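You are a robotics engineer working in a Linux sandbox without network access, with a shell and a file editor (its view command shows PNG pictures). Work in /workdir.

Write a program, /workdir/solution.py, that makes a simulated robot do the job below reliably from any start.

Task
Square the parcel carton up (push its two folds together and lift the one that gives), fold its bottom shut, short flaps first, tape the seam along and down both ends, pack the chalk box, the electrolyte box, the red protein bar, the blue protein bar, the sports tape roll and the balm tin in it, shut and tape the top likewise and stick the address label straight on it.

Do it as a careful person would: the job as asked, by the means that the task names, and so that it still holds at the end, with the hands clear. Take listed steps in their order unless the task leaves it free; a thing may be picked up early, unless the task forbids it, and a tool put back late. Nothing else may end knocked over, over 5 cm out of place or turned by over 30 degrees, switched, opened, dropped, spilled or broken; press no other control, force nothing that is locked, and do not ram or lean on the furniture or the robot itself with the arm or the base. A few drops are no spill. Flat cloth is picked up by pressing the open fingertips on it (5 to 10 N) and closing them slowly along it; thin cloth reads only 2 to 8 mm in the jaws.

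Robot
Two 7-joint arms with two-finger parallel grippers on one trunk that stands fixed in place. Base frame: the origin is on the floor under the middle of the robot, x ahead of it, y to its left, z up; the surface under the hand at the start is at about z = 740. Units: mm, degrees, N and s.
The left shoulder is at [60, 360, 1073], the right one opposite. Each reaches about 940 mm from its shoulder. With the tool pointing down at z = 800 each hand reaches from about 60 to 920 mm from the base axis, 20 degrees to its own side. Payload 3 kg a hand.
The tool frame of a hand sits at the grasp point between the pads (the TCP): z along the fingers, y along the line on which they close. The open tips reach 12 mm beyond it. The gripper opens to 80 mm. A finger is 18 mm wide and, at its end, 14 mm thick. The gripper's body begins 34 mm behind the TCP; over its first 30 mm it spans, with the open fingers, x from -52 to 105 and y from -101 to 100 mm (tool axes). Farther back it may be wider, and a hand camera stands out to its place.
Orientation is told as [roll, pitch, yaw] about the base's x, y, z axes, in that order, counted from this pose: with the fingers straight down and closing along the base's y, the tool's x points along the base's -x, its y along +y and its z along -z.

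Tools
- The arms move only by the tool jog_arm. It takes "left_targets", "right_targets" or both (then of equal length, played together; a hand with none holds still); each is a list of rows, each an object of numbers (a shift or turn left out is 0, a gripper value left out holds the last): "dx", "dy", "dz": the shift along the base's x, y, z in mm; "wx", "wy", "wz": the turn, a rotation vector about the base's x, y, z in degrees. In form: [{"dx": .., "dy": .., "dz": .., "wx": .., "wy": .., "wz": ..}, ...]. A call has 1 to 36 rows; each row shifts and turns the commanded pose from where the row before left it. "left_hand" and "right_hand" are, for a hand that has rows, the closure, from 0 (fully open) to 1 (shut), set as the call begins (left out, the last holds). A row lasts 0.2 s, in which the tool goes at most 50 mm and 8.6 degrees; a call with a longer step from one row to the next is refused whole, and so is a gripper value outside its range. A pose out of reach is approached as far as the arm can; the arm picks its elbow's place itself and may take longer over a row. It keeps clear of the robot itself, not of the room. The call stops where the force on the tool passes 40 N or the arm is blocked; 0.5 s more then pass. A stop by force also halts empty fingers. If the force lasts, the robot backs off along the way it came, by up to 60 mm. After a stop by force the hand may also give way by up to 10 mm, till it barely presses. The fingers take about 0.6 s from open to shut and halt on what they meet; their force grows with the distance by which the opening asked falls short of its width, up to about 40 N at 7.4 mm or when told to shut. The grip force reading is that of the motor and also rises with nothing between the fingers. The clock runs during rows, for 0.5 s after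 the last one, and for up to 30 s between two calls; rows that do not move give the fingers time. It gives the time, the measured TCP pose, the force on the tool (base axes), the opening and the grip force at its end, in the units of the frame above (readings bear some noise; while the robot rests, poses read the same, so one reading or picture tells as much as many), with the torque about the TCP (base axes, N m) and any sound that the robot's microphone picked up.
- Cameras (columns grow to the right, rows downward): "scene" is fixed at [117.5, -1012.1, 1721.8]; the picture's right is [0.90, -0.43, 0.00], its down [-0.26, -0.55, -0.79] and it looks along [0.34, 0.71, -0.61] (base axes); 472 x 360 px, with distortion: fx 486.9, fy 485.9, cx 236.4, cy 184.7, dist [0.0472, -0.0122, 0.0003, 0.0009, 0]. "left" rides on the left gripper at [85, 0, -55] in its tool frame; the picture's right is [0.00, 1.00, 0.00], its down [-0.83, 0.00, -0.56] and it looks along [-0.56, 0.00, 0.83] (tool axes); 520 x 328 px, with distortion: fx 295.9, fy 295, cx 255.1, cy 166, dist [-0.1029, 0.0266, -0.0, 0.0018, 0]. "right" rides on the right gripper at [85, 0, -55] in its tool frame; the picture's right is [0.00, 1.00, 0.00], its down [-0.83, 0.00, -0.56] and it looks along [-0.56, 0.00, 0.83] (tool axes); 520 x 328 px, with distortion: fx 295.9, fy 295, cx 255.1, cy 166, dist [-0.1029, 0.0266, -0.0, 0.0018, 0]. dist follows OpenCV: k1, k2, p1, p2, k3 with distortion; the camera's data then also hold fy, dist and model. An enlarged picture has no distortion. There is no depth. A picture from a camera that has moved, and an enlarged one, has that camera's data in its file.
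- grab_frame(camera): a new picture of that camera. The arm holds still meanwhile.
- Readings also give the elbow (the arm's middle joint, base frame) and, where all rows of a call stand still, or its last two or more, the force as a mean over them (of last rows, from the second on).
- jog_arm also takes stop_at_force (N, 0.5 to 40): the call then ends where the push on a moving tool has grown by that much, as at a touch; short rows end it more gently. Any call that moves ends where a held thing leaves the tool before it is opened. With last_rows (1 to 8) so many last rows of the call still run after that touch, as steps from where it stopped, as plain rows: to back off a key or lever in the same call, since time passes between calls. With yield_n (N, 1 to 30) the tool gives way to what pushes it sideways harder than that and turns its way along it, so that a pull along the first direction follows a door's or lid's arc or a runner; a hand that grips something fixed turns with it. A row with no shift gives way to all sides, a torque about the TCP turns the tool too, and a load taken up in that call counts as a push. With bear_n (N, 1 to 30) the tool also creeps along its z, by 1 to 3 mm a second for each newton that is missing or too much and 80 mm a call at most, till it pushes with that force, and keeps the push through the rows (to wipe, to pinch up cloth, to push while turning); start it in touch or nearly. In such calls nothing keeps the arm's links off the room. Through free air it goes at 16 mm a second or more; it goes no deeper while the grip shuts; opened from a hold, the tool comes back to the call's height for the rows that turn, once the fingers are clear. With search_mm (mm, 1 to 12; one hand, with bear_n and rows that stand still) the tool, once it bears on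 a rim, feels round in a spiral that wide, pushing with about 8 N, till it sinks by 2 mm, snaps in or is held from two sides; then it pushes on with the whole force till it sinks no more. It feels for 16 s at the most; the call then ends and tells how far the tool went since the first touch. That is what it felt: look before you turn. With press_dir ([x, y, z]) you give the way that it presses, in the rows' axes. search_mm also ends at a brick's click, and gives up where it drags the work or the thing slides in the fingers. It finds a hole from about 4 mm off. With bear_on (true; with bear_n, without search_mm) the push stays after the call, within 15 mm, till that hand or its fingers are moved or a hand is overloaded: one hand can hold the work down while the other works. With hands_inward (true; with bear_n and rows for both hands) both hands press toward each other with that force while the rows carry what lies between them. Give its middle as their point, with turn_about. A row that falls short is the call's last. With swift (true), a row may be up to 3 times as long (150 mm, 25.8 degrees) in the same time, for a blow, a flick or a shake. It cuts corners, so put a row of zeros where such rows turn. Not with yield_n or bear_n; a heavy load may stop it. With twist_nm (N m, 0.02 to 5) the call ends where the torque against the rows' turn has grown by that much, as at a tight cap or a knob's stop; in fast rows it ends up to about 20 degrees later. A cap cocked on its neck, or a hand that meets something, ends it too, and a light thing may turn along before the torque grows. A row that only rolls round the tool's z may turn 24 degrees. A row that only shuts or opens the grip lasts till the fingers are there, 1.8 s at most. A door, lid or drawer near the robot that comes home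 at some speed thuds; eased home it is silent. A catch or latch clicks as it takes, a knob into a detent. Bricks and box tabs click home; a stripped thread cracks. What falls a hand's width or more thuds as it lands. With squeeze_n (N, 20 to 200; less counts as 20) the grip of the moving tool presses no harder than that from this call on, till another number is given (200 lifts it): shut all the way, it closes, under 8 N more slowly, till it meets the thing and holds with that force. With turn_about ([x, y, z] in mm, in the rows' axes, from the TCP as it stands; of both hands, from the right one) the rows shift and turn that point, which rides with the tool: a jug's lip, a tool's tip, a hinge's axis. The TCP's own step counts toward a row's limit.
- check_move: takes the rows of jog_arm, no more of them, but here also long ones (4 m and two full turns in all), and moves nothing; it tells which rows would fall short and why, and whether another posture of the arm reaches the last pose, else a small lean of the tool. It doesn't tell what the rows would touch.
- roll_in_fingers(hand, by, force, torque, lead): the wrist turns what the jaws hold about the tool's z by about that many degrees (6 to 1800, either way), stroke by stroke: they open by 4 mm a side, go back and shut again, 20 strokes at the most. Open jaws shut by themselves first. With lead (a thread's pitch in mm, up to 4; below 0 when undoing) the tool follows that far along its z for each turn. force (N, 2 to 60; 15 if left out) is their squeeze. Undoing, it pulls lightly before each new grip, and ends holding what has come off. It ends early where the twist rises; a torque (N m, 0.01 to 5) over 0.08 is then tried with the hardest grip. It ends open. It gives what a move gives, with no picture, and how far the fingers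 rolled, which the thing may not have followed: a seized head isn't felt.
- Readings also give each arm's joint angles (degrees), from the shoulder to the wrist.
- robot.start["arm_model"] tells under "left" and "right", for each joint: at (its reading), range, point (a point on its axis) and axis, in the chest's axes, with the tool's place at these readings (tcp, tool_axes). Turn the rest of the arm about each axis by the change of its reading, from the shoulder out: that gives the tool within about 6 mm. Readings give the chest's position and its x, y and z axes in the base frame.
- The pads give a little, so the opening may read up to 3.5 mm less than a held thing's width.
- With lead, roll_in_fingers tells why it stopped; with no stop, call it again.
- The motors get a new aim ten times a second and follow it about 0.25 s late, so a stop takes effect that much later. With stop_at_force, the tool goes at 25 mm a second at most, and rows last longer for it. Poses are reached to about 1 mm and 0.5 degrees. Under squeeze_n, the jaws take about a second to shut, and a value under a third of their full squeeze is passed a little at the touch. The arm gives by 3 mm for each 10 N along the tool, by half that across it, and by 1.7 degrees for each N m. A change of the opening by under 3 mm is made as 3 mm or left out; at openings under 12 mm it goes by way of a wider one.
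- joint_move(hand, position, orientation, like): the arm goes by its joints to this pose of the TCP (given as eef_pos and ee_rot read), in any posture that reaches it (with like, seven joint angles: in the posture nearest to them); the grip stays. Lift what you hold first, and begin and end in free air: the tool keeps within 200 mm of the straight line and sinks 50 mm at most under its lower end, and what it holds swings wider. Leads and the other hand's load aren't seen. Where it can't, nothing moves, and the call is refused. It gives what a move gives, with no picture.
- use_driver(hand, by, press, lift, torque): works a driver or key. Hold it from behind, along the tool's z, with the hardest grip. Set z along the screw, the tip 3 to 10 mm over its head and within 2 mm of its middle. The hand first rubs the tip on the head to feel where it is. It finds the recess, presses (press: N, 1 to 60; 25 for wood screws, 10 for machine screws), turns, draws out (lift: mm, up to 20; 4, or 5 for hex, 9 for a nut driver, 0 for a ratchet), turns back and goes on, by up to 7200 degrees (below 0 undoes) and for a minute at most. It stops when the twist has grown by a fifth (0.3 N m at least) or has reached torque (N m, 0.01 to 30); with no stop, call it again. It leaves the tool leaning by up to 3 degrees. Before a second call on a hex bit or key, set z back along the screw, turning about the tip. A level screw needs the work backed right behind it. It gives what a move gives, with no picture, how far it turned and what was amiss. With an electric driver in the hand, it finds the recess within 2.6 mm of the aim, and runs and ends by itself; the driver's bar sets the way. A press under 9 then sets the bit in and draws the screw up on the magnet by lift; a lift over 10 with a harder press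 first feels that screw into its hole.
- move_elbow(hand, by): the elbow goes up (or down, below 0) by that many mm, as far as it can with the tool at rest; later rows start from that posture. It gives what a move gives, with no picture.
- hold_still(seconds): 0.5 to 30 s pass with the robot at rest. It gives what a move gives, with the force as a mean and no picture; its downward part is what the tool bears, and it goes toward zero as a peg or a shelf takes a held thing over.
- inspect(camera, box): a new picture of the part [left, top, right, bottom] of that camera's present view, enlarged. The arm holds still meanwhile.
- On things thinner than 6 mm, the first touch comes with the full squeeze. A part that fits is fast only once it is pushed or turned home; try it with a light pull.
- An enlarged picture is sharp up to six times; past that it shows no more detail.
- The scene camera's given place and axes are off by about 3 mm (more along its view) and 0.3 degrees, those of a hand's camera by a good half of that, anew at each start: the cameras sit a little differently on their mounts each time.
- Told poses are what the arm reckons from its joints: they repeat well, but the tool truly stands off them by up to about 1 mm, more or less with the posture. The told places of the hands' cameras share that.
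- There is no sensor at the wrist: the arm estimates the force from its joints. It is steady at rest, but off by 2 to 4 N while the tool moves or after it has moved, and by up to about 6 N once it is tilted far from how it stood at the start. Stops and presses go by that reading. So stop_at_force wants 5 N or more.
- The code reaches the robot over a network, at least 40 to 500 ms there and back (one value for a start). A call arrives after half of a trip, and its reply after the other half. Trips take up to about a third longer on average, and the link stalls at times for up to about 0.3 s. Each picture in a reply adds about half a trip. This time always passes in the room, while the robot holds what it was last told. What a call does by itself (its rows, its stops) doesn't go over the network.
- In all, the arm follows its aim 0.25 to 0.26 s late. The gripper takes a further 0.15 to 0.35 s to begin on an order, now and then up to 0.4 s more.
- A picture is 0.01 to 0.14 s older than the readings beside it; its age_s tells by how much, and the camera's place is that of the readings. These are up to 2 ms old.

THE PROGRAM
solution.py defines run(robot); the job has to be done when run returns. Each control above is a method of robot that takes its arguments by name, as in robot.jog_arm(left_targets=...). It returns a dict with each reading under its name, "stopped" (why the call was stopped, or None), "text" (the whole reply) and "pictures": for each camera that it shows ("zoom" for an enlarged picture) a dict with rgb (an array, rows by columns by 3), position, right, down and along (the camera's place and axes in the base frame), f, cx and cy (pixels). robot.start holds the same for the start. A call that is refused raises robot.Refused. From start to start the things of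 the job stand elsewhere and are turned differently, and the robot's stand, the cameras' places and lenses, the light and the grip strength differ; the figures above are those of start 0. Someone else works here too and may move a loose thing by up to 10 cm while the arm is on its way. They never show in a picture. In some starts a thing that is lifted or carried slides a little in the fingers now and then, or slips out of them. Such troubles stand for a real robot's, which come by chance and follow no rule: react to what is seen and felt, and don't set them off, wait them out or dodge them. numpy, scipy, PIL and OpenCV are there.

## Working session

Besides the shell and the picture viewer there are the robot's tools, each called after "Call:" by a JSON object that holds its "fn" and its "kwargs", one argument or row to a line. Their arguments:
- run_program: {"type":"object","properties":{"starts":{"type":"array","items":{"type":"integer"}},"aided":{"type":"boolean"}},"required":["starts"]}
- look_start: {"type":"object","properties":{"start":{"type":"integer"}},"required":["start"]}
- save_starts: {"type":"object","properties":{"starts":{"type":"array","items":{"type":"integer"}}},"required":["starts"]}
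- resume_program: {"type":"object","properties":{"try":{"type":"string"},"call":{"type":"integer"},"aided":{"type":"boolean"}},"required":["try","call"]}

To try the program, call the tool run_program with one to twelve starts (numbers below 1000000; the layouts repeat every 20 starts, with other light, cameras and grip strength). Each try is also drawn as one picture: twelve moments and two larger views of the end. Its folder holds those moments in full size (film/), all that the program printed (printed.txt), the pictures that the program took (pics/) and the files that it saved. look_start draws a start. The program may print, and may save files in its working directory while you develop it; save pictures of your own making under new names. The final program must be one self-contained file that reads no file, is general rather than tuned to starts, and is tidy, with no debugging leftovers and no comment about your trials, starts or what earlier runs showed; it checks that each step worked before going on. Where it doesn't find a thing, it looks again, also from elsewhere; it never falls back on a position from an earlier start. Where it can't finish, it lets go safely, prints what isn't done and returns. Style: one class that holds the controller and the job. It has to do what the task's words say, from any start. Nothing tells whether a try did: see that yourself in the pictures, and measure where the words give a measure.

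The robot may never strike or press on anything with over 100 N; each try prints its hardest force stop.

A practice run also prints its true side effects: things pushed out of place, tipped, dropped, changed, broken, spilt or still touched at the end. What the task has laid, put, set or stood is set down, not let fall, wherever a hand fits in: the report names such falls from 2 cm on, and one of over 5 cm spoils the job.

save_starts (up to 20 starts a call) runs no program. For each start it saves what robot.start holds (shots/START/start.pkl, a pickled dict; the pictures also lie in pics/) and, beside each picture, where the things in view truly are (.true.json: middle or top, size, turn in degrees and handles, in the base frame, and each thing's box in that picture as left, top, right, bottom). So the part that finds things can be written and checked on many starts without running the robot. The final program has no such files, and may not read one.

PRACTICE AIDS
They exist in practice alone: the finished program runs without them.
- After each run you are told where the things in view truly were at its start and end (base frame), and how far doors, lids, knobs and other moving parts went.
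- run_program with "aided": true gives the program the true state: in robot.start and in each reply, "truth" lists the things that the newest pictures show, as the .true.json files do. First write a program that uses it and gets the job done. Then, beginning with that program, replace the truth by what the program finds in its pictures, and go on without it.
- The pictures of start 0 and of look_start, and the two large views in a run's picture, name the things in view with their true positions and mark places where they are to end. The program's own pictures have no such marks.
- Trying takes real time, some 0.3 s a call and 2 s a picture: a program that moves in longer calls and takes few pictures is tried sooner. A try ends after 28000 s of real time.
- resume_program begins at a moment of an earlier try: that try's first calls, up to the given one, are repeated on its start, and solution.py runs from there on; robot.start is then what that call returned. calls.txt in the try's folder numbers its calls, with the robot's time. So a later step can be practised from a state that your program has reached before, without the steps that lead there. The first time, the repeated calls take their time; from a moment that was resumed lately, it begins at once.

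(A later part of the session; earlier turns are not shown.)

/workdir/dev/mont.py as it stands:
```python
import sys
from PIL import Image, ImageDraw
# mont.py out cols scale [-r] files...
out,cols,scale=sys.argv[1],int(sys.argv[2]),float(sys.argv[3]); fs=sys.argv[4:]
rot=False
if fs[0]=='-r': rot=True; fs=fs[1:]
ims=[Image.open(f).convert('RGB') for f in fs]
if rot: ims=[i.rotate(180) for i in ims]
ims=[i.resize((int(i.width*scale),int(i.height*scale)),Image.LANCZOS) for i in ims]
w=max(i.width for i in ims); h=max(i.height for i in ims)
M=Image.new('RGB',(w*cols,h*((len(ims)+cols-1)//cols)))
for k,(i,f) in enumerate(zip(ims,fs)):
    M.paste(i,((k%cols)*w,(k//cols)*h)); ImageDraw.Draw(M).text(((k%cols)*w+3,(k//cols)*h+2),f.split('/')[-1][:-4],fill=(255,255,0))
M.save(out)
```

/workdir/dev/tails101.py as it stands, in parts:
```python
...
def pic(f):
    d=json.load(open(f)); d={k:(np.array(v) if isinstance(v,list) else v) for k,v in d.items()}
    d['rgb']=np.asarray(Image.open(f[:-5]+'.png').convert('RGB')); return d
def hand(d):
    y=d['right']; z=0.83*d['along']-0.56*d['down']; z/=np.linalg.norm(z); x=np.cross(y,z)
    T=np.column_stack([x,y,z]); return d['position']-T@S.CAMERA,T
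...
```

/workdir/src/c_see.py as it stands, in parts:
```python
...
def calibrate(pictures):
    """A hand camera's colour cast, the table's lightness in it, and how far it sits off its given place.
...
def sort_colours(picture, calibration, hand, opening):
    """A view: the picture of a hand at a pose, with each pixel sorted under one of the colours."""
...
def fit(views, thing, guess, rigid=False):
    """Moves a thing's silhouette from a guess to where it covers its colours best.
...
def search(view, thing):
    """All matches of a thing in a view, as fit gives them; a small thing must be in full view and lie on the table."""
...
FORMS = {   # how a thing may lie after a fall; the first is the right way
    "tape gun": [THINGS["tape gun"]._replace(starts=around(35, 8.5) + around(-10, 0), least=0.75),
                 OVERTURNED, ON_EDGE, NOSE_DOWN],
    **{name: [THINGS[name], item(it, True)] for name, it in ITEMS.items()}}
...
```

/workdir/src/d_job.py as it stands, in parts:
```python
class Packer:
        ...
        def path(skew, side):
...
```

Call:
{"fn": "run_program", "kwargs": {
  "starts": [271,272,273,274,275,276,277,278,279,280,281,282]
}}

```text
start 271: the program ran to its end; ended at 1357 s after 682 calls; force stops 0; side effects: none; picture: runs/125_start271/film.png
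truly, at the start (base frame, mm): parcel carton middle [492.0, -54.0, 742.0], turned -77.0 degrees; chalk box middle [648.0, 121.0, 757.0], turned -161.0 degrees; parcel carton inside top [449.0, -64.0, 828.0], turned -77.0 degrees; electrolyte box middle [674.0, 250.0, 753.0], turned 44.0 degrees; red protein bar middle [470.0, 219.0, 749.0], turned 99.0 degrees; blue protein bar middle [731.0, 18.0, 749.0], turned -64.0 degrees; sports tape roll middle [417.0, 349.0, 752.0], turned -122.0 degrees; balm tin middle [555.0, 301.0, 751.0], turned 106.0 degrees; parcel carton back top flap middle [622.0, -198.0, 752.0], turned to 0.0 degrees (shut 90.0, open 0.0); parcel carton back wall middle [531.0, -219.0, 752.0], turned to 178.0 degrees (shut 90.0, open 0.0); parcel carton back bottom flap middle [439.0, -240.0, 752.0], turned to 0.0 degrees (shut 90.0, open 0.0); parcel carton left top flap middle [572.0, 1.0, 749.0], turned to 0.0 degrees (shut 90.0, open 0.0); red tape gun middle [513.0, -440.0, 769.0], turned 0.0 degrees; parcel carton left wall middle [484.0, -19.0, 749.0], turned to 2.0 degrees (shut 90.0, open 0.0); parcel carton front top flap middle [583.0, -32.0, 742.0], turned to 0.0 degrees (shut 90.0, open 0.0); parcel carton left bottom flap middle [396.0, -40.0, 749.0], turned to 0.0 degrees (shut 90.0, open 0.0)
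truly, at the end (base frame, mm): parcel carton middle [619.0, -2.0, 792.0], turned -63.0 degrees; address label middle [501.0, -58.0, 845.0], turned 28.0 degrees
truly, parts that move: parcel carton back top flap turns from 90 (shut) to 0 (open) degrees: 0 at the start, -2.2 to 90.3 on the way, 90.2 at the end; parcel carton back wall turns from 90 (shut) to 0 (open) degrees: 178 at the start, 47.2 to 178 on the way, 90.1 at the end; parcel carton back bottom flap turns from 90 (shut) to 0 (open) degrees: 0 at the start, -2.1 to 90.3 on the way, 90 at the end; parcel carton left top flap turns from 90 (shut) to 0 (open) degrees: 0 at the start, 0 to 120.4 on the way, 89.9 at the end; parcel carton left wall turns from 90 (shut) to 0 (open) degrees: 2 at the start, 2 to 132.8 on the way, 89.9 at the end; parcel carton front top flap turns from 90 (shut) to 0 (open) degrees: 0 at the start, -1.4 to 90.3 on the way, 90.2 at the end; parcel carton left bottom flap turns from 90 (shut) to 0 (open) degrees: 0 at the start, 0 to 120.4 on the way, 89.7 at the end; parcel carton front bottom flap turns from 90 (shut) to 0 (open) degrees: 0 at the start, -2.5 to 90.3 on the way, 90 at the end
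Trouble in trying to pack the balm tin: stopped in row 5 (left hand): the held thing left the tool; the commanded pose is now the measured one
The parcel is packed, taped and labelled.

start 272: the program ran to its end; ended at 1122 s after 605 calls; force stops 0; side effects: none; picture: runs/125_start272/film.png
truly, at the start (base frame, mm): parcel carton middle [588.0, 37.0, 742.0], turned -81.0 degrees; chalk box middle [737.0, 275.0, 757.0], turned -23.0 degrees; parcel carton inside top [544.0, 29.0, 828.0], turned -81.0 degrees; electrolyte box middle [505.0, 341.0, 753.0], turned -173.0 degrees; red protein bar middle [508.0, 217.0, 749.0], turned 21.0 degrees; blue protein bar middle [616.0, 245.0, 749.0], turned -115.0 degrees; sports tape roll middle [565.0, 428.0, 752.0], turned -73.0 degrees; balm tin middle [877.0, 270.0, 751.0], turned 40.0 degrees; address label middle [777.0, -462.0, 815.0], turned -122.0 degrees; parcel carton back bottom flap middle [523.0, -146.0, 752.0], turned to 0.0 degrees (shut 90.0, open 0.0); parcel carton back wall middle [616.0, -131.0, 752.0], turned to 178.0 degrees (shut 90.0, open 0.0); parcel carton right bottom flap middle [533.0, -180.0, 745.0], turned to -0.0 degrees (shut 90.0, open 0.0); parcel carton right wall middle [621.0, -166.0, 745.0], turned to 2.0 degrees (shut 90.0, open 0.0); parcel carton back top flap middle [708.0, -115.0, 752.0], turned to 0.0 degrees (shut 90.0, open 0.0); red tape gun middle [682.0, -299.0, 769.0], turned 4.0 degrees; parcel carton front bottom flap middle [495.0, 21.0, 742.0], turned to 0.0 degrees (shut 90.0, open 0.0)
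truly, at the end (base frame, mm): parcel carton middle [663.0, 13.0, 792.0], turned -62.0 degrees; address label middle [547.0, -47.0, 845.0], turned 27.0 degrees
truly, parts that move: parcel carton back bottom flap turns from 90 (shut) to 0 (open) degrees: 0 at the start, -1.8 to 90.3 on the way, 90 at the end; parcel carton back wall turns from 90 (shut) to 0 (open) degrees: 178 at the start, 46.4 to 178 on the way, 90.1 at the end; parcel carton right bottom flap turns from 90 (shut) to 0 (open) degrees: -0 at the start, -0.7 to 119.7 on the way, 89.7 at the end; parcel carton right wall turns from 90 (shut) to 0 (open) degrees: 2 at the start, 2 to 133.6 on the way, 89.9 at the end; parcel carton back top flap turns from 90 (shut) to 0 (open) degrees: 0 at the start, -2 to 90.3 on the way, 90.2 at the end; parcel carton front bottom flap turns from 90 (shut) to 0 (open) degrees: 0 at the start, -2 to 90.3 on the way, 90 at the end; parcel carton left wall turns from 90 (shut) to 0 (open) degrees: 2 at the start, 2 to 133.6 on the way, 89.9 at the end; parcel carton front top flap turns from 90 (shut) to 0 (open) degrees: 0 at the start, -2.2 to 90.3 on the way, 90.2 at the end
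The parcel is packed, taped and labelled.

start 273: the program ran to its end; ended at 1456 s after 714 calls; force stops 0; side effects: none; picture: runs/125_start273/film.png
truly, at the start (base frame, mm): chalk box middle [428.0, 339.0, 757.0], turned 5.0 degrees; parcel carton inside top [347.0, 55.0, 828.0], turned -85.0 degrees; electrolyte box middle [609.0, -71.0, 753.0], turned 123.0 degrees; red protein bar middle [468.0, 274.0, 749.0], turned 178.0 degrees; blue protein bar middle [556.0, 387.0, 749.0], turned 158.0 degrees; sports tape roll middle [416.0, 454.0, 752.0], turned 99.0 degrees; balm tin middle [301.0, 271.0, 751.0], turned -42.0 degrees; address label middle [549.0, -471.0, 815.0], turned -87.0 degrees; leaflet middle [807.0, -25.0, 873.0], turned -90.0 degrees; parcel carton back top flap middle [500.0, -102.0, 752.0], turned to 0.0 degrees (shut 90.0, open 0.0); parcel carton right top flap middle [500.0, -137.0, 745.0], turned to -0.0 degrees (shut 90.0, open 0.0); parcel carton front top flap middle [485.0, 67.0, 742.0], turned to 0.0 degrees (shut 90.0, open 0.0); parcel carton left top flap middle [477.0, 102.0, 749.0], turned to 0.0 degrees (shut 90.0, open 0.0); red tape gun middle [529.0, -290.0, 769.0], turned 2.0 degrees; parcel carton back wall middle [407.0, -110.0, 752.0], turned to 178.0 degrees (shut 90.0, open 0.0); parcel carton right wall middle [410.0, -146.0, 745.0], turned to 2.0 degrees (shut 90.0, open 0.0)
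truly, at the end (base frame, mm): parcel carton middle [568.0, -3.0, 792.0], turned -62.0 degrees; address label middle [452.0, -61.0, 845.0], turned 28.0 degrees
truly, parts that move: parcel carton back top flap turns from 90 (shut) to 0 (open) degrees: 0 at the start, -2 to 90.3 on the way, 90.2 at the end; parcel carton right top flap turns from 90 (shut) to 0 (open) degrees: -0 at the start, -0 to 120.1 on the way, 89.9 at the end; parcel carton front top flap turns from 90 (shut) to 0 (open) degrees: 0 at the start, -1.5 to 90.3 on the way, 90.2 at the end; parcel carton left top flap turns from 90 (shut) to 0 (open) degrees: 0 at the start, 0 to 120.5 on the way, 89.9 at the end; parcel carton back wall turns from 90 (shut) to 0 (open) degrees: 178 at the start, 46.9 to 178 on the way, 90.1 at the end; parcel carton right wall turns from 90 (shut) to 0 (open) degrees: 2 at the start, 2 to 133.1 on the way, 89.9 at the end; parcel carton left wall turns from 90 (shut) to 0 (open) degrees: 2 at the start, 2 to 133.1 on the way, 89.9 at the end; parcel carton left bottom flap turns from 90 (shut) to 0 (open) degrees: 0 at the start, 0 to 120.4 on the way, 89.7 at the end
Trouble in trying to open the carton: the hands have no room at it
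The parcel is packed, taped and labelled.

start 274: the program ran to its end; ended at 1329 s after 624 calls; force stops 0; side effects: none; picture: runs/125_start274/film.png
truly, at the start (base frame, mm): parcel carton middle [491.0, 128.0, 742.0], turned -75.0 degrees; chalk box middle [382.0, 434.0, 757.0], turned 142.0 degrees; parcel carton inside top [448.0, 116.0, 828.0], turned -75.0 degrees; electrolyte box middle [708.0, 189.0, 753.0], turned -12.0 degrees; red protein bar middle [738.0, 461.0, 749.0], turned 39.0 degrees; blue protein bar middle [533.0, 369.0, 749.0], turned -64.0 degrees; sports tape roll middle [433.0, 574.0, 752.0], turned 76.0 degrees; balm tin middle [542.0, 520.0, 751.0], turned 114.0 degrees; address label middle [562.0, -397.0, 815.0], turned -70.0 degrees; parcel carton back wall middle [536.0, -36.0, 752.0], turned to 178.0 degrees (shut 90.0, open 0.0); parcel carton back bottom flap middle [446.0, -61.0, 752.0], turned to 0.0 degrees (shut 90.0, open 0.0); parcel carton front bottom flap middle [400.0, 103.0, 742.0], turned to 0.0 degrees (shut 90.0, open 0.0); parcel carton left wall middle [482.0, 162.0, 749.0], turned to 2.0 degrees (shut 90.0, open 0.0); parcel carton left bottom flap middle [395.0, 138.0, 749.0], turned to 0.0 degrees (shut 90.0, open 0.0); parcel carton back top flap middle [627.0, -11.0, 752.0], turned to 0.0 degrees (shut 90.0, open 0.0); parcel carton front top flap middle [581.0, 153.0, 742.0], turned to 0.0 degrees (shut 90.0, open 0.0)
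truly, at the end (base frame, mm): parcel carton middle [605.0, 109.0, 792.0], turned -62.0 degrees; address label middle [490.0, 50.0, 845.0], turned 28.0 degrees; parcel carton left top flap middle [492.0, 138.0, 839.0], turned to 89.9 degrees (shut 90.0, open 0.0)
truly, parts that move: parcel carton back wall turns from 90 (shut) to 0 (open) degrees: 178 at the start, 46.7 to 178 on the way, 90.1 at the end; parcel carton back bottom flap turns from 90 (shut) to 0 (open) degrees: 0 at the start, -2.1 to 90.3 on the way, 90 at the end; parcel carton front bottom flap turns from 90 (shut) to 0 (open) degrees: 0 at the start, -2.7 to 90.3 on the way, 90 at the end; parcel carton left wall turns from 90 (shut) to 0 (open) degrees: 2 at the start, 2 to 133.3 on the way, 89.9 at the end; parcel carton left bottom flap turns from 90 (shut) to 0 (open) degrees: 0 at the start, 0 to 120.2 on the way, 89.7 at the end; parcel carton back top flap turns from 90 (shut) to 0 (open) degrees: 0 at the start, -2.4 to 90.3 on the way, 90.2 at the end; parcel carton front top flap turns from 90 (shut) to 0 (open) degrees: 0 at the start, -2.2 to 90.3 on the way, 90.2 at the end; parcel carton right wall turns from 90 (shut) to 0 (open) degrees: 2 at the start, 2 to 133.3 on the way, 89.9 at the end
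The parcel is packed, taped and labelled.

start 275: the program ran to its end; ended at 1254 s after 635 calls; force stops 0; side effects: none; picture: runs/125_start275/film.png
truly, at the start (base frame, mm): parcel carton middle [551.0, -26.0, 742.0], turned -58.0 degrees; chalk box middle [803.0, 108.0, 757.0], turned -80.0 degrees; parcel carton inside top [513.0, -50.0, 828.0], turned -58.0 degrees; electrolyte box middle [591.0, 251.0, 753.0], turned 12.0 degrees; red protein bar middle [687.0, 169.0, 749.0], turned -87.0 degrees; blue protein bar middle [665.0, 428.0, 749.0], turned -173.0 degrees; sports tape roll middle [441.0, 266.0, 752.0], turned 55.0 degrees; balm tin middle [491.0, 371.0, 751.0], turned 150.0 degrees; address label middle [546.0, -510.0, 815.0], turned -111.0 degrees; parcel carton back bottom flap middle [561.0, -220.0, 752.0], turned to 0.0 degrees (shut 90.0, open 0.0); parcel carton back wall middle [641.0, -171.0, 752.0], turned to 178.0 degrees (shut 90.0, open 0.0); parcel carton front bottom flap middle [472.0, -76.0, 742.0], turned to 0.0 degrees (shut 90.0, open 0.0); parcel carton left bottom flap middle [456.0, -44.0, 749.0], turned to 0.0 degrees (shut 90.0, open 0.0); parcel carton left wall middle [533.0, 4.0, 749.0], turned to 2.0 degrees (shut 90.0, open 0.0); parcel carton right bottom flap middle [583.0, -248.0, 745.0], turned to -0.0 degrees (shut 90.0, open 0.0); parcel carton back top flap middle [721.0, -121.0, 752.0], turned to 0.0 degrees (shut 90.0, open 0.0)
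truly, at the end (base frame, mm): parcel carton middle [618.0, -14.0, 792.0], turned -62.0 degrees; address label middle [499.0, -74.0, 845.0], turned 28.0 degrees
truly, parts that move: parcel carton back bottom flap turns from 90 (shut) to 0 (open) degrees: 0 at the start, -2.2 to 90.3 on the way, 90 at the end; parcel carton back wall turns from 90 (shut) to 0 (open) degrees: 178 at the start, 46.7 to 178 on the way, 90.1 at the end; parcel carton front bottom flap turns from 90 (shut) to 0 (open) degrees: 0 at the start, -1.9 to 90.3 on the way, 90 at the end; parcel carton left bottom flap turns from 90 (shut) to 0 (open) degrees: 0 at the start, -0.5 to 120.3 on the way, 89.7 at the end; parcel carton left wall turns from 90 (shut) to 0 (open) degrees: 2 at the start, 2 to 133.3 on the way, 89.9 at the end; parcel carton right bottom flap turns from 90 (shut) to 0 (open) degrees: -0 at the start, -0.3 to 118.3 on the way, 89.7 at the end; parcel carton back top flap turns from 90 (shut) to 0 (open) degrees: 0 at the start, -3.3 to 90.3 on the way, 90.2 at the end; parcel carton left top flap turns from 90 (shut) to 0 (open) degrees: 0 at the start, 0 to 120.2 on the way, 89.9 at the end
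Trouble in trying to pack the blue protein bar: stopped in row 5 (left hand): the held thing left the tool; the commanded pose is now the measured one
The parcel is packed, taped and labelled.

start 276: the program ran to its end; ended at 1419 s after 675 calls; force stops 0; side effects: none; picture: runs/125_start276/film.png
truly, at the start (base frame, mm): parcel carton middle [488.0, 65.0, 742.0], turned -90.0 degrees; chalk box middle [370.0, 416.0, 757.0], turned 121.0 degrees; parcel carton inside top [443.0, 65.0, 828.0], turned -90.0 degrees; electrolyte box middle [720.0, 254.0, 753.0], turned 173.0 degrees; red protein bar middle [347.0, 294.0, 749.0], turned 64.0 degrees; blue protein bar middle [645.0, 397.0, 749.0], turned 117.0 degrees; sports tape roll middle [460.0, 467.0, 752.0], turned -81.0 degrees; balm tin middle [559.0, 424.0, 751.0], turned 13.0 degrees; address label middle [563.0, -465.0, 815.0], turned -90.0 degrees; parcel carton left wall middle [488.0, 100.0, 749.0], turned to 2.0 degrees (shut 90.0, open 0.0); parcel carton front top flap middle [582.0, 65.0, 742.0], turned to 0.0 degrees (shut 90.0, open 0.0); parcel carton back wall middle [488.0, -105.0, 752.0], turned to 178.0 degrees (shut 90.0, open 0.0); parcel carton left top flap middle [578.0, 100.0, 749.0], turned to 0.0 degrees (shut 90.0, open 0.0); parcel carton back top flap middle [582.0, -105.0, 752.0], turned to 0.0 degrees (shut 90.0, open 0.0); parcel carton front bottom flap middle [394.0, 65.0, 742.0], turned to 0.0 degrees (shut 90.0, open 0.0); parcel carton right wall middle [488.0, -140.0, 745.0], turned to 2.0 degrees (shut 90.0, open 0.0)
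truly, at the end (base frame, mm): parcel carton middle [610.0, 15.0, 792.0], turned -62.0 degrees; address label middle [494.0, -45.0, 845.0], turned 29.0 degrees
truly, parts that move: parcel carton left wall turns from 90 (shut) to 0 (open) degrees: 2 at the start, 2 to 133.2 on the way, 89.9 at the end; parcel carton front top flap turns from 90 (shut) to 0 (open) degrees: 0 at the start, -2.3 to 90.3 on the way, 90.2 at the end; parcel carton back wall turns from 90 (shut) to 0 (open) degrees: 178 at the start, 46.9 to 178 on the way, 90.1 at the end; parcel carton left top flap turns from 90 (shut) to 0 (open) degrees: 0 at the start, 0 to 119.8 on the way, 89.9 at the end; parcel carton back top flap turns from 90 (shut) to 0 (open) degrees: 0 at the start, -2.9 to 90.3 on the way, 90.2 at the end; parcel carton front bottom flap turns from 90 (shut) to 0 (open) degrees: 0 at the start, -1.9 to 90.3 on the way, 90 at the end; parcel carton right wall turns from 90 (shut) to 0 (open) degrees: 2 at the start, 2 to 133.1 on the way, 89.9 at the end; parcel carton right top flap turns from 90 (shut) to 0 (open) degrees: -0 at the start, -0 to 119.7 on the way, 90 at the end
Trouble in trying to pack the sports tape roll: stopped in row 5 (left hand): the held thing left the tool; the commanded pose is now the measured one
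The parcel is packed, taped and labelled.

start 277: the program ran to its end; ended at 1268 s after 606 calls; force stops 0; side effects: none; picture: runs/125_start277/film.png
truly, at the start (base frame, mm): parcel carton middle [537.0, 99.0, 742.0], turned -93.0 degrees; chalk box middle [700.0, 521.0, 757.0], turned 96.0 degrees; parcel carton inside top [492.0, 101.0, 828.0], turned -93.0 degrees; electrolyte box middle [640.0, 416.0, 753.0], turned 168.0 degrees; red protein bar middle [500.0, 342.0, 749.0], turned -165.0 degrees; blue protein bar middle [442.0, 434.0, 749.0], turned -62.0 degrees; sports tape roll middle [656.0, 265.0, 752.0], turned -57.0 degrees; balm tin middle [532.0, 481.0, 751.0], turned 86.0 degrees; address label middle [645.0, -463.0, 815.0], turned -73.0 degrees; parcel carton back wall middle [527.0, -71.0, 752.0], turned to 178.0 degrees (shut 90.0, open 0.0); parcel carton back top flap middle [620.0, -76.0, 752.0], turned to 0.0 degrees (shut 90.0, open 0.0); parcel carton right wall middle [525.0, -106.0, 745.0], turned to 2.0 degrees (shut 90.0, open 0.0); parcel carton right top flap middle [614.0, -111.0, 745.0], turned to -0.0 degrees (shut 90.0, open 0.0); parcel carton back bottom flap middle [433.0, -65.0, 752.0], turned to 0.0 degrees (shut 90.0, open 0.0); parcel carton front top flap middle [630.0, 93.0, 742.0], turned to 0.0 degrees (shut 90.0, open 0.0); parcel carton right bottom flap middle [435.0, -101.0, 745.0], turned to -0.0 degrees (shut 90.0, open 0.0)
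truly, at the end (base frame, mm): parcel carton middle [613.0, 12.0, 792.0], turned -62.0 degrees; address label middle [496.0, -47.0, 845.0], turned 29.0 degrees
truly, parts that move: parcel carton back wall turns from 90 (shut) to 0 (open) degrees: 178 at the start, 46.9 to 178 on the way, 90.1 at the end; parcel carton back top flap turns from 90 (shut) to 0 (open) degrees: 0 at the start, -3.2 to 90.3 on the way, 90.2 at the end; parcel carton right wall turns from 90 (shut) to 0 (open) degrees: 2 at the start, 2 to 133.1 on the way, 89.9 at the end; parcel carton right top flap turns from 90 (shut) to 0 (open) degrees: -0 at the start, -0 to 119.6 on the way, 89.9 at the end; parcel carton back bottom flap turns from 90 (shut) to 0 (open) degrees: 0 at the start, -1.9 to 90.3 on the way, 90 at the end; parcel carton front top flap turns from 90 (shut) to 0 (open) degrees: 0 at the start, -1.6 to 90.3 on the way, 90.2 at the end; parcel carton right bottom flap turns from 90 (shut) to 0 (open) degrees: -0 at the start, -0.1 to 120 on the way, 89.7 at the end; parcel carton left wall turns from 90 (shut) to 0 (open) degrees: 2 at the start, 2 to 133.1 on the way, 89.9 at the end
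The parcel is packed, taped and labelled.

start 278: the program ran to its end; ended at 1618 s after 684 calls; force stops 0; side effects: none; picture: runs/125_start278/film.png
truly, at the start (base frame, mm): parcel carton middle [532.0, 140.0, 742.0], turned -83.0 degrees; chalk box middle [754.0, 201.0, 757.0], turned 104.0 degrees; parcel carton inside top [487.0, 135.0, 828.0], turned -83.0 degrees; electrolyte box middle [747.0, 309.0, 753.0], turned 172.0 degrees; red protein bar middle [758.0, 43.0, 749.0], turned 81.0 degrees; blue protein bar middle [461.0, 391.0, 749.0], turned 127.0 degrees; sports tape roll middle [568.0, 330.0, 752.0], turned -148.0 degrees; balm tin middle [664.0, 422.0, 751.0], turned -153.0 degrees; address label middle [691.0, -513.0, 815.0], turned -107.0 degrees; parcel carton back top flap middle [644.0, -18.0, 752.0], turned to 0.0 degrees (shut 90.0, open 0.0); parcel carton right top flap middle [644.0, -53.0, 745.0], turned to -0.0 degrees (shut 90.0, open 0.0); parcel carton back wall middle [551.0, -29.0, 752.0], turned to 178.0 degrees (shut 90.0, open 0.0); parcel carton right wall middle [555.0, -64.0, 745.0], turned to 2.0 degrees (shut 90.0, open 0.0); red tape gun middle [593.0, -247.0, 769.0], turned 7.0 degrees; parcel carton back bottom flap middle [458.0, -40.0, 752.0], turned to 0.0 degrees (shut 90.0, open 0.0); parcel carton front top flap middle [625.0, 151.0, 742.0], turned to 0.0 degrees (shut 90.0, open 0.0)
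truly, at the end (base frame, mm): parcel carton middle [615.0, 36.0, 792.0], turned -61.0 degrees; address label middle [501.0, -24.0, 845.0], turned 29.0 degrees; parcel carton left top flap middle [501.0, 63.0, 839.0], turned to 89.9 degrees (shut 90.0, open 0.0)
truly, parts that move: parcel carton back top flap turns from 90 (shut) to 0 (open) degrees: 0 at the start, -3.1 to 90.3 on the way, 90.2 at the end; parcel carton right top flap turns from 90 (shut) to 0 (open) degrees: -0 at the start, -0 to 118.8 on the way, 89.9 at the end; parcel carton back wall turns from 90 (shut) to 0 (open) degrees: 178 at the start, 46.7 to 178 on the way, 90.1 at the end; parcel carton right wall turns from 90 (shut) to 0 (open) degrees: 2 at the start, 2 to 133.3 on the way, 89.9 at the end; parcel carton back bottom flap turns from 90 (shut) to 0 (open) degrees: 0 at the start, -2.3 to 90.3 on the way, 90 at the end; parcel carton front top flap turns from 90 (shut) to 0 (open) degrees: 0 at the start, -2.5 to 90.3 on the way, 90.2 at the end; parcel carton right bottom flap turns from 90 (shut) to 0 (open) degrees: -0 at the start, -0.3 to 120.2 on the way, 89.7 at the end; parcel carton left top flap turns from 90 (shut) to 0 (open) degrees: 0 at the start, 0 to 120 on the way, 89.9 at the end
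Trouble in trying to make room: the hand has no room at the red protein bar
The parcel is packed, taped and labelled.

start 279: the program ran to its end; ended at 539 s after 321 calls; force stops 0; side effects: none; picture: runs/125_start279/film.png
truly, at the start (base frame, mm): parcel carton middle [531.0, 112.0, 742.0], turned -79.0 degrees; chalk box middle [749.0, 205.0, 757.0], turned -147.0 degrees; parcel carton inside top [488.0, 103.0, 828.0], turned -79.0 degrees; electrolyte box middle [423.0, 409.0, 753.0], turned 93.0 degrees; red protein bar middle [402.0, 268.0, 749.0], turned -124.0 degrees; blue protein bar middle [639.0, 383.0, 749.0], turned -178.0 degrees; sports tape roll middle [336.0, 393.0, 752.0], turned -133.0 degrees; balm tin middle [533.0, 442.0, 751.0], turned 87.0 degrees; address label middle [655.0, -490.0, 815.0], turned -85.0 degrees; parcel carton back bottom flap middle [473.0, -73.0, 752.0], turned to 0.0 degrees (shut 90.0, open 0.0); parcel carton back wall middle [565.0, -55.0, 752.0], turned to 178.0 degrees (shut 90.0, open 0.0); parcel carton front bottom flap middle [439.0, 93.0, 742.0], turned to 0.0 degrees (shut 90.0, open 0.0); parcel carton left bottom flap middle [436.0, 129.0, 749.0], turned to 0.0 degrees (shut 90.0, open 0.0); parcel carton left wall middle [524.0, 146.0, 749.0], turned to 2.0 degrees (shut 90.0, open 0.0); parcel carton back top flap middle [657.0, -36.0, 752.0], turned to 0.0 degrees (shut 90.0, open 0.0); parcel carton left top flap middle [612.0, 164.0, 749.0], turned to 0.0 degrees (shut 90.0, open 0.0)
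truly, at the end (base frame, mm): parcel carton middle [411.0, -67.0, 876.0], turned -62.0 degrees; chalk box middle [749.0, 205.0, 757.0], turned -147.0 degrees; parcel carton inside top [488.0, -27.0, 921.0], turned -62.0 degrees; electrolyte box middle [423.0, 409.0, 753.0], turned 93.0 degrees; red protein bar middle [402.0, 268.0, 749.0], turned -124.0 degrees; blue protein bar middle [639.0, 383.0, 749.0], turned -178.0 degrees; sports tape roll middle [336.0, 393.0, 752.0], turned -133.0 degrees; balm tin middle [533.0, 442.0, 751.0], turned 87.0 degrees; address label middle [655.0, -490.0, 815.0], turned -85.0 degrees; parcel carton left bottom flap middle [452.0, 43.0, 925.0], turned to 87.5 degrees (shut 90.0, open 0.0); parcel carton front bottom flap middle [442.0, -51.0, 953.0], turned to 53.0 degrees (shut 90.0, open 0.0); parcel carton left wall middle [432.0, 81.0, 876.0], turned to 89.9 degrees (shut 90.0, open 0.0); parcel carton right bottom flap middle [525.0, -97.0, 925.0], turned to 87.5 degrees (shut 90.0, open 0.0); parcel carton back bottom flap middle [534.0, -3.0, 953.0], turned to 53.0 degrees (shut 90.0, open 0.0); parcel carton right wall middle [545.0, -135.0, 876.0], turned to 89.9 degrees (shut 90.0, open 0.0)
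truly, parts that move: parcel carton back bottom flap turns from 90 (shut) to 0 (open) degrees: 0 at the start, -2.1 to 90.3 on the way, 53 at the end; parcel carton back wall turns from 90 (shut) to 0 (open) degrees: 178 at the start, 46.7 to 178 on the way, 90.1 at the end; parcel carton front bottom flap turns from 90 (shut) to 0 (open) degrees: 0 at the start, -2.4 to 90.3 on the way, 53 at the end; parcel carton left bottom flap turns from 90 (shut) to 0 (open) degrees: 0 at the start, -0.3 to 120.3 on the way, 87.5 at the end; parcel carton left wall turns from 90 (shut) to 0 (open) degrees: 2 at the start, 2 to 133.3 on the way, 89.9 at the end; parcel carton back top flap turns from 90 (shut) to 0 (open) degrees: 0 at the start, 0 to 1.9 on the way, 1.4 at the end; parcel carton left top flap turns from 90 (shut) to 0 (open) degrees: 0 at the start, 0 to 0 on the way, 0 at the end; parcel carton front top flap turns from 90 (shut) to 0 (open) degrees: 0 at the start, 0 to 1.2 on the way, 0.9 at the end
Trouble in trying to tape the bottom: stopped in row 6 (right hand): the held thing left the tool; the commanded pose is now the measured one
Trouble in trying to tape the bottom: the tape gun does not stay in one place
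Trouble in trying to tape the bottom: the tape gun does not stay in one place
Trouble in trying to tape the bottom: the tape gun does not stay in one place
Trouble in trying to tape the bottom: the tape gun does not stay in one place
Trouble in trying to tape the bottom: the tape gun does not stay in one place
Not done: tape the bottom, keep the room free, turn the carton over, pack the chalk box, pack the electrolyte box, pack the red protein bar, pack the blue protein bar, pack the sports tape roll, pack the balm tin, fold the top shut, tape the top, take the label, stick the label on, put the tape gun back.

start 280: the program ran to its end; ended at 1348 s after 633 calls; force stops 0; side effects: none; picture: runs/125_start280/film.png
truly, at the start (base frame, mm): parcel carton middle [511.0, 104.0, 742.0], turned -73.0 degrees; chalk box middle [691.0, 191.0, 757.0], turned -91.0 degrees; parcel carton inside top [469.0, 90.0, 828.0], turned -73.0 degrees; electrolyte box middle [543.0, 334.0, 753.0], turned 51.0 degrees; red protein bar middle [706.0, 300.0, 749.0], turned -167.0 degrees; blue protein bar middle [786.0, 417.0, 749.0], turned -5.0 degrees; sports tape roll middle [580.0, 469.0, 752.0], turned 17.0 degrees; balm tin middle [642.0, 392.0, 751.0], turned 94.0 degrees; address label middle [665.0, -468.0, 815.0], turned -75.0 degrees; parcel carton back top flap middle [651.0, -31.0, 752.0], turned to 0.0 degrees (shut 90.0, open 0.0); parcel carton back wall middle [562.0, -59.0, 752.0], turned to 178.0 degrees (shut 90.0, open 0.0); parcel carton front top flap middle [601.0, 131.0, 742.0], turned to 0.0 degrees (shut 90.0, open 0.0); parcel carton back bottom flap middle [472.0, -86.0, 752.0], turned to 0.0 degrees (shut 90.0, open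 0.0); parcel carton left top flap middle [587.0, 164.0, 749.0], turned to 0.0 degrees (shut 90.0, open 0.0); red tape gun middle [627.0, -262.0, 769.0], turned -17.0 degrees; leaflet middle [957.0, -1.0, 873.0], turned -89.0 degrees
truly, at the end (base frame, mm): parcel carton middle [621.0, 61.0, 792.0], turned -61.0 degrees; address label middle [506.0, -1.0, 845.0], turned 30.0 degrees; parcel carton left top flap middle [507.0, 87.0, 839.0], turned to 89.9 degrees (shut 90.0, open 0.0)
truly, parts that move: parcel carton back top flap turns from 90 (shut) to 0 (open) degrees: 0 at the start, -3.2 to 90.3 on the way, 90.2 at the end; parcel carton back wall turns from 90 (shut) to 0 (open) degrees: 178 at the start, 46.8 to 178 on the way, 90.1 at the end; parcel carton front top flap turns from 90 (shut) to 0 (open) degrees: 0 at the start, -2 to 90.3 on the way, 90.2 at the end; parcel carton back bottom flap turns from 90 (shut) to 0 (open) degrees: 0 at the start, -2.1 to 90.3 on the way, 90 at the end; parcel carton left top flap turns from 90 (shut) to 0 (open) degrees: 0 at the start, 0 to 120.5 on the way, 89.9 at the end; parcel carton right wall turns from 90 (shut) to 0 (open) degrees: 2 at the start, 2 to 133.2 on the way, 89.9 at the end; parcel carton right bottom flap turns from 90 (shut) to 0 (open) degrees: -0 at the start, -0.6 to 119.8 on the way, 89.7 at the end; parcel carton right top flap turns from 90 (shut) to 0 (open) degrees: -0 at the start, -0 to 120 on the way, 90 at the end
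The parcel is packed, taped and labelled.

start 281: the program ran to its end; ended at 1295 s after 645 calls; force stops 0; side effects: none; picture: runs/125_start281/film.png
truly, at the start (base frame, mm): parcel carton middle [546.0, 3.0, 742.0], turned -90.0 degrees; chalk box middle [511.0, 180.0, 757.0], turned -9.0 degrees; parcel carton inside top [501.0, 3.0, 828.0], turned -90.0 degrees; electrolyte box middle [708.0, 193.0, 753.0], turned 92.0 degrees; red protein bar middle [404.0, 189.0, 749.0], turned 68.0 degrees; blue protein bar middle [753.0, 55.0, 749.0], turned 24.0 degrees; sports tape roll middle [513.0, 303.0, 752.0], turned 113.0 degrees; balm tin middle [510.0, 398.0, 751.0], turned 117.0 degrees; parcel carton back top flap middle [639.0, -167.0, 752.0], turned to 0.0 degrees (shut 90.0, open 0.0); parcel carton back wall middle [545.0, -167.0, 752.0], turned to 178.0 degrees (shut 90.0, open 0.0); parcel carton front top flap middle [639.0, 3.0, 742.0], turned to 0.0 degrees (shut 90.0, open 0.0); red tape gun middle [530.0, -363.0, 769.0], turned -13.0 degrees; parcel carton back bottom flap middle [451.0, -166.0, 752.0], turned to 0.0 degrees (shut 90.0, open 0.0); parcel carton left top flap middle [636.0, 38.0, 749.0], turned to 0.0 degrees (shut 90.0, open 0.0); leaflet middle [919.0, -65.0, 873.0], turned -90.0 degrees; parcel carton left wall middle [546.0, 38.0, 749.0], turned to 2.0 degrees (shut 90.0, open 0.0)
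truly, at the end (base frame, mm): parcel carton middle [597.0, -15.0, 792.0], turned -62.0 degrees; address label middle [479.0, -76.0, 845.0], turned 28.0 degrees
truly, parts that move: parcel carton back top flap turns from 90 (shut) to 0 (open) degrees: 0 at the start, -2.7 to 90.3 on the way, 90.2 at the end; parcel carton back wall turns from 90 (shut) to 0 (open) degrees: 178 at the start, 46.8 to 178 on the way, 90.1 at the end; parcel carton front top flap turns from 90 (shut) to 0 (open) degrees: 0 at the start, -1.4 to 90.3 on the way, 90.2 at the end; parcel carton back bottom flap turns from 90 (shut) to 0 (open) degrees: 0 at the start, -2 to 90.3 on the way, 90 at the end; parcel carton left top flap turns from 90 (shut) to 0 (open) degrees: 0 at the start, 0 to 119.8 on the way, 89.9 at the end; parcel carton left wall turns from 90 (shut) to 0 (open) degrees: 2 at the start, 2 to 133.2 on the way, 89.9 at the end; parcel carton left bottom flap turns from 90 (shut) to 0 (open) degrees: 0 at the start, -0.3 to 120.3 on the way, 89.7 at the end; parcel carton front bottom flap turns from 90 (shut) to 0 (open) degrees: 0 at the start, -1.9 to 90.3 on the way, 90 at the end
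The parcel is packed, taped and labelled.

start 282: the program ran to its end; ended at 1140 s after 595 calls; force stops 0; side effects: none; picture: runs/125_start282/film.png
truly, at the start (base frame, mm): parcel carton middle [638.0, 65.0, 742.0], turned -90.0 degrees; chalk box middle [781.0, 230.0, 757.0], turned -137.0 degrees; parcel carton inside top [593.0, 65.0, 828.0], turned -90.0 degrees; electrolyte box middle [664.0, 394.0, 753.0], turned -116.0 degrees; red protein bar middle [500.0, 233.0, 749.0], turned -135.0 degrees; blue protein bar middle [462.0, 345.0, 749.0], turned 85.0 degrees; sports tape roll middle [777.0, 352.0, 752.0], turned -139.0 degrees; balm tin middle [608.0, 276.0, 751.0], turned 174.0 degrees; address label middle [713.0, -465.0, 815.0], turned -90.0 degrees; parcel carton back wall middle [638.0, -105.0, 752.0], turned to 178.0 degrees (shut 90.0, open 0.0); parcel carton right wall middle [638.0, -140.0, 745.0], turned to 2.0 degrees (shut 90.0, open 0.0); parcel carton back top flap middle [732.0, -105.0, 752.0], turned to 0.0 degrees (shut 90.0, open 0.0); parcel carton back bottom flap middle [544.0, -105.0, 752.0], turned to 0.0 degrees (shut 90.0, open 0.0); parcel carton right bottom flap middle [548.0, -140.0, 745.0], turned to -0.0 degrees (shut 90.0, open 0.0); red tape gun middle [637.0, -306.0, 769.0], turned 2.0 degrees; parcel carton front top flap middle [732.0, 65.0, 742.0], turned to 0.0 degrees (shut 90.0, open 0.0)
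truly, at the end (base frame, mm): parcel carton middle [669.0, 16.0, 792.0], turned -63.0 degrees; address label middle [552.0, -43.0, 845.0], turned 27.0 degrees
truly, parts that move: parcel carton back wall turns from 90 (shut) to 0 (open) degrees: 178 at the start, 46.2 to 178 on the way, 90.3 at the end; parcel carton right wall turns from 90 (shut) to 0 (open) degrees: 2 at the start, 2 to 133.8 on the way, 89.7 at the end; parcel carton back top flap turns from 90 (shut) to 0 (open) degrees: 0 at the start, -2.9 to 90.3 on the way, 90.2 at the end; parcel carton back bottom flap turns from 90 (shut) to 0 (open) degrees: 0 at the start, -2.4 to 90.3 on the way, 90 at the end; parcel carton right bottom flap turns from 90 (shut) to 0 (open) degrees: -0 at the start, -0.7 to 120.1 on the way, 89.7 at the end; parcel carton front top flap turns from 90 (shut) to 0 (open) degrees: 0 at the start, -1.9 to 90.3 on the way, 90.2 at the end; parcel carton left wall turns from 90 (shut) to 0 (open) degrees: 2 at the start, 2 to 133.8 on the way, 89.7 at the end; parcel carton front bottom flap turns from 90 (shut) to 0 (open) degrees: 0 at the start, -1.9 to 90.3 on the way, 90 at the end
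The parcel is packed, taped and labelled.
```

```bash
cd /workdir; python3 dev/tails101.py 125 271 272 273 274 275 276 277 278 280 281 282 | sed 's/q=[0-9.]* off=\[[^]]*\]//g'; ls runs/125_start279/pics/*.png | tail -48 | xargs -n1 basename | tr '\n' ' '; F=$(ls runs/125_start279/pics/*_right.png | tail -6); python3 dev/mont.py chk/m.png 3 0.8 $F
```

```text
271  tails=[64, 64] |  tails=[99, 99]
272  tails=[64, 62] |  tails=[99, 99]
273  tails=[64, 64] |  tails=[99, 99]
274  tails=[63, 63] |  tails=[99, 99]
275  tails=[63, 61] |  tails=[99, 99]
276  tails=[65, 65] |  tails=[99, 99]
277  tails=[62, 63] |  tails=[99, 99]
278  tails=[62, 64] |  tails=[99, 99]
280  tails=[62, 64] |  tails=[99, 99]
281  tails=[63, 60] |  tails=[99, 99]
282  tails=[64, 63] |  tails=[99, 99]
086_right.png 107_left.png 108_right.png 111_left.png 112_right.png 119_left.png 120_right.png 132_left.png 133_right.png 140_left.png 141_right.png 176_left.png 177_right.png 181_right.png 185_right.png 195_right.png 214_right.png 217_right.png 221_right.png 224_right.png 227_right.png 230_right.png 234_right.png 237_right.png 248_right.png 253_right.png 256_right.png 259_right.png 262_right.png 265_right.png 277_right.png 281_right.png 284_right.png 287_right.png 290_right.png 294_right.png 305_right.png 309_right.png 313_right.png 316_right.png 319_right.png 322_right.png 333_right.png 338_right.png 341_right.png 344_right.png 347_right.png 350_right.png 
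```

View /workdir/chk/m.png

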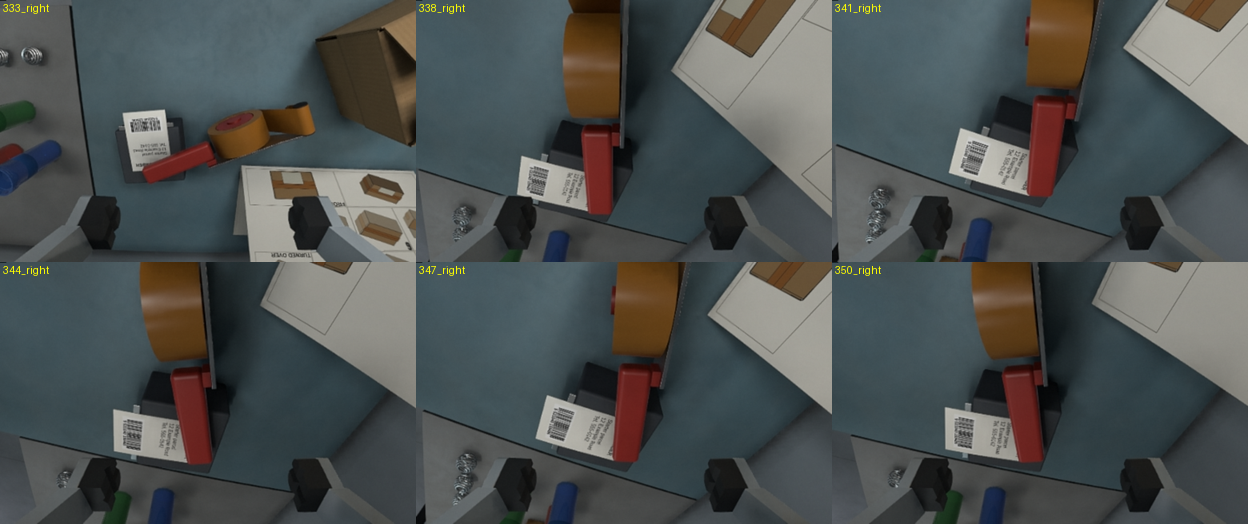

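```bash
cd /workdir && grep -n "ON_EDGE\|NOSE_DOWN" src/c_see.py; sed -n "$(grep -n 'def gun_on_edge\|def standing_gun\|def on_edge' src/c_see.py | head -1 | cut -d: -f1),+12p" src/c_see.py; sed -n "$(grep -n '^def fit' src/c_see.py | cut -d: -f1),+42p" src/c_see.py; cat > dev/t_279.py <<'EOF'
import sys,os; sys.argv=['x','125']
exec(open('dev/tails101.py').read().split('tiles=[]')[0])
fs=sorted(glob.glob('runs/125_start279/pics/*_right.json'),key=lambda f:int(os.path.basename(f).split('_')[0]))
cal=S.calibrate([pic(f) for f in fs[1:4]])
def view(n,o=80):
    d=pic(f'runs/125_start279/pics/{n}_right.json'); return S.sort_colours(d,cal,hand(d),o),d
if __name__=='__main__':
  for seq in ((214,217,221,224,227,230,234,237),(333,338,341,344,347,350)):
    pose=None
    for n in seq:
        v,d=view(n)
        if pose is None:
            ms=[(q,p,k) for k,f in enumerate(S.FORMS['tape gun']) for q,p in S.search(v,f)]
            print(n,[(round(q,2),p.round(),k) for q,p,k in ms if q>.5])
            ms=[m for m in ms if m[0]>=S.FORMS['tape gun'][m[2]].least]
            if ms: q,pose,k=max(ms,key=lambda m:m[0]); form=S.FORMS['tape gun'][k]
        else:
            q,p=S.fit([v],form,pose,True); print(n,round(q,2),p.round(),hand(d)[0].round(),[(round(q,2),p.round()) for q,p in S.search(v,form)] if q<form.least else ''); pose=p
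EOF
python3 dev/t_279.py
```

```text
316:ON_EDGE = fallen_gun(
319:NOSE_DOWN = fallen_gun(
329:                 OVERTURNED, ON_EDGE, NOSE_DOWN],
def fit(views, thing, guess, rigid=False):
    """Moves a thing's silhouette from a guess to where it covers its colours best.

    Gives the quality of the match, up to 1, and the pose; what follows the yaw in it are the shape's arguments,
    which a rigid fit leaves as they are.
    """
    values = np.array([thing.weights[c] for c in COLOURS], np.float32)
    evidence = [cv2.GaussianBlur(values[view.colour], (0, 0), 1) for view in views]

    def cost(free):
        pose = np.r_[free, guess[len(free):]]
        parts = thing.shape(*pose[3:])
        found = [silhouette(view, parts, pose) for view in views]
        return abs(pose - guess).sum() - sum((e[w] * cover).sum() for e, (w, cover) in zip(evidence, found)) / 255

    free = vec(*guess[:3 if rigid else None])
    for size in (12, -6, 3, -1.5):
        simplex = free + size * np.vstack([0 * free, np.eye(len(free))])
        free = minimize(cost, free, method="Nelder-Mead",
                        options=dict(initial_simplex=simplex, xatol=abs(size) / 12, fatol=np.inf)).x
    pose = np.r_[free, guess[len(free):]]
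    right = wrong = 0
    for view, e in zip(views, evidence):
        window, cover = silhouette(view, thing.shape(*pose[3:]), pose)
        inside = cover > 127
        ring = (cv2.dilate(cover, np.ones((15, 15))) > 127) & (cv2.dilate(cover, np.ones((3, 3))) < 128)
        right += e[window][inside].clip(0).sum()
        wrong += -e[window][inside].clip(None, 0).sum() + e[window][ring].clip(0).sum()
    return right / (right + wrong + 40), pose


def search(view, thing):
    """All matches of a thing in a view, as fit gives them; a small thing must be in full view and lie on the table."""
    matches = []
    for place in patches(view, *thing.patch):
        for start in thing.starts:
            quality, pose = fit([view], thing, np.r_[place[:2] + start[:2], start[2:]])
            if thing.ground:
                points = project(view, placed(np.vstack(thing.shape()), pose))
                whole = points.min() > 0 and (points < view.colour.shape[::-1]).all()
                window, cover = silhouette(view, thing.shape(), pose)
                hidden, floor = shows(view, "hidden")[window], shows(view, "table", "card")[window]
                beside = (cover < 128) & ~hidden
214 []
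217 [(np.float32(0.65), array([ 707., -433.,  101.]), 0), (np.float32(0.56), array([ 713., -451.,  273.]), 0), (np.float32(0.51), array([ 693., -425.,  293.]), 0), (np.float32(0.65), array([ 708., -433.,  101.]), 0), (np.float32(0.65), array([ 708., -434.,  101.]), 0), (np.float32(0.65), array([ 707., -433.,  101.]), 0), (np.float32(0.65), array([ 706., -433.,  101.]), 0), (np.float32(0.65), array([ 706., -432.,  102.]), 0), (np.float32(0.56), array([ 713., -452.,  272.]), 0), (np.float32(0.56), array([ 712., -452.,  272.]), 0), (np.float32(0.56), array([ 712., -452.,  272.]), 0), (np.float32(0.82), array([ 684., -366.,  113.]), 2), (np.float32(0.84), array([ 683., -362.,  113.]), 2), (np.float64(0.82), array([ 688., -375.,  113.]), 2), (np.float64(0.81), array([ 688., -375.,  113.]), 2), (np.float32(0.85), array([ 682., -362.,  113.]), 2), (np.float32(0.84), array([ 682., -362.,  113.]), 2), (np.float64(0.5), array([ 661., -360.,   81.]), 3), (np.float64(0.51), array([ 661., -360.,   82.]), 3)]
221 0.8 [ 662. -394.  117.] [ 670. -330.  982.] 
224 0.76 [ 686. -376.  107.] [ 647. -363.  982.] []
227 0.86 [ 689. -369.  114.] [ 584. -394. 1142.] 
230 0.8 [ 661. -395.  117.] [ 670. -325.  982.] 
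234 0.76 [ 686. -375.  107.] [ 646. -364.  982.] 
237 0.8 [ 658. -391.  117.] [ 676. -342.  982.] 
333 [(np.float32(0.64), array([ 708., -427.,  103.]), 0), (np.float32(0.57), array([ 714., -445.,  270.]), 0), (np.float32(0.57), array([ 714., -444.,  270.]), 0), (np.float32(0.64), array([ 708., -427.,  103.]), 0), (np.float32(0.64), array([ 708., -426.,  102.]), 0), (np.float32(0.64), array([ 706., -426.,  104.]), 0), (np.float32(0.57), array([ 714., -444.,  270.]), 0), (np.float32(0.57), array([ 714., -444.,  270.]), 0), (np.float32(0.57), array([ 714., -445.,  270.]), 0), (np.float32(0.82), array([ 684., -355.,  114.]), 2), (np.float32(0.84), array([ 684., -351.,  113.]), 2), (np.float32(0.81), array([ 686., -360.,  114.]), 2), (np.float32(0.82), array([ 687., -363.,  114.]), 2), (np.float32(0.85), array([ 682., -350.,  114.]), 2), (np.float32(0.85), array([ 682., -351.,  114.]), 2), (np.float64(0.66), array([ 663., -375.,   77.]), 3), (np.float64(0.75), array([ 661., -375.,   78.]), 3), (np.float64(0.76), array([ 662., -375.,   79.]), 3), (np.float64(0.76), array([ 662., -375.,   79.]), 3)]
338 0.8 [ 662. -397.  117.] [ 669. -318.  982.] 
341 0.76 [ 686. -375.  107.] [ 647. -367.  982.] 
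344 0.81 [ 657. -392.  117.] [ 676. -343.  981.] 
347 0.76 [ 687. -377.  107.] [ 642. -361.  982.] 
350 0.81 [ 658. -390.  116.] [ 677. -345.  983.] sed: -e expression #1, char 1: unknown command: ','
```

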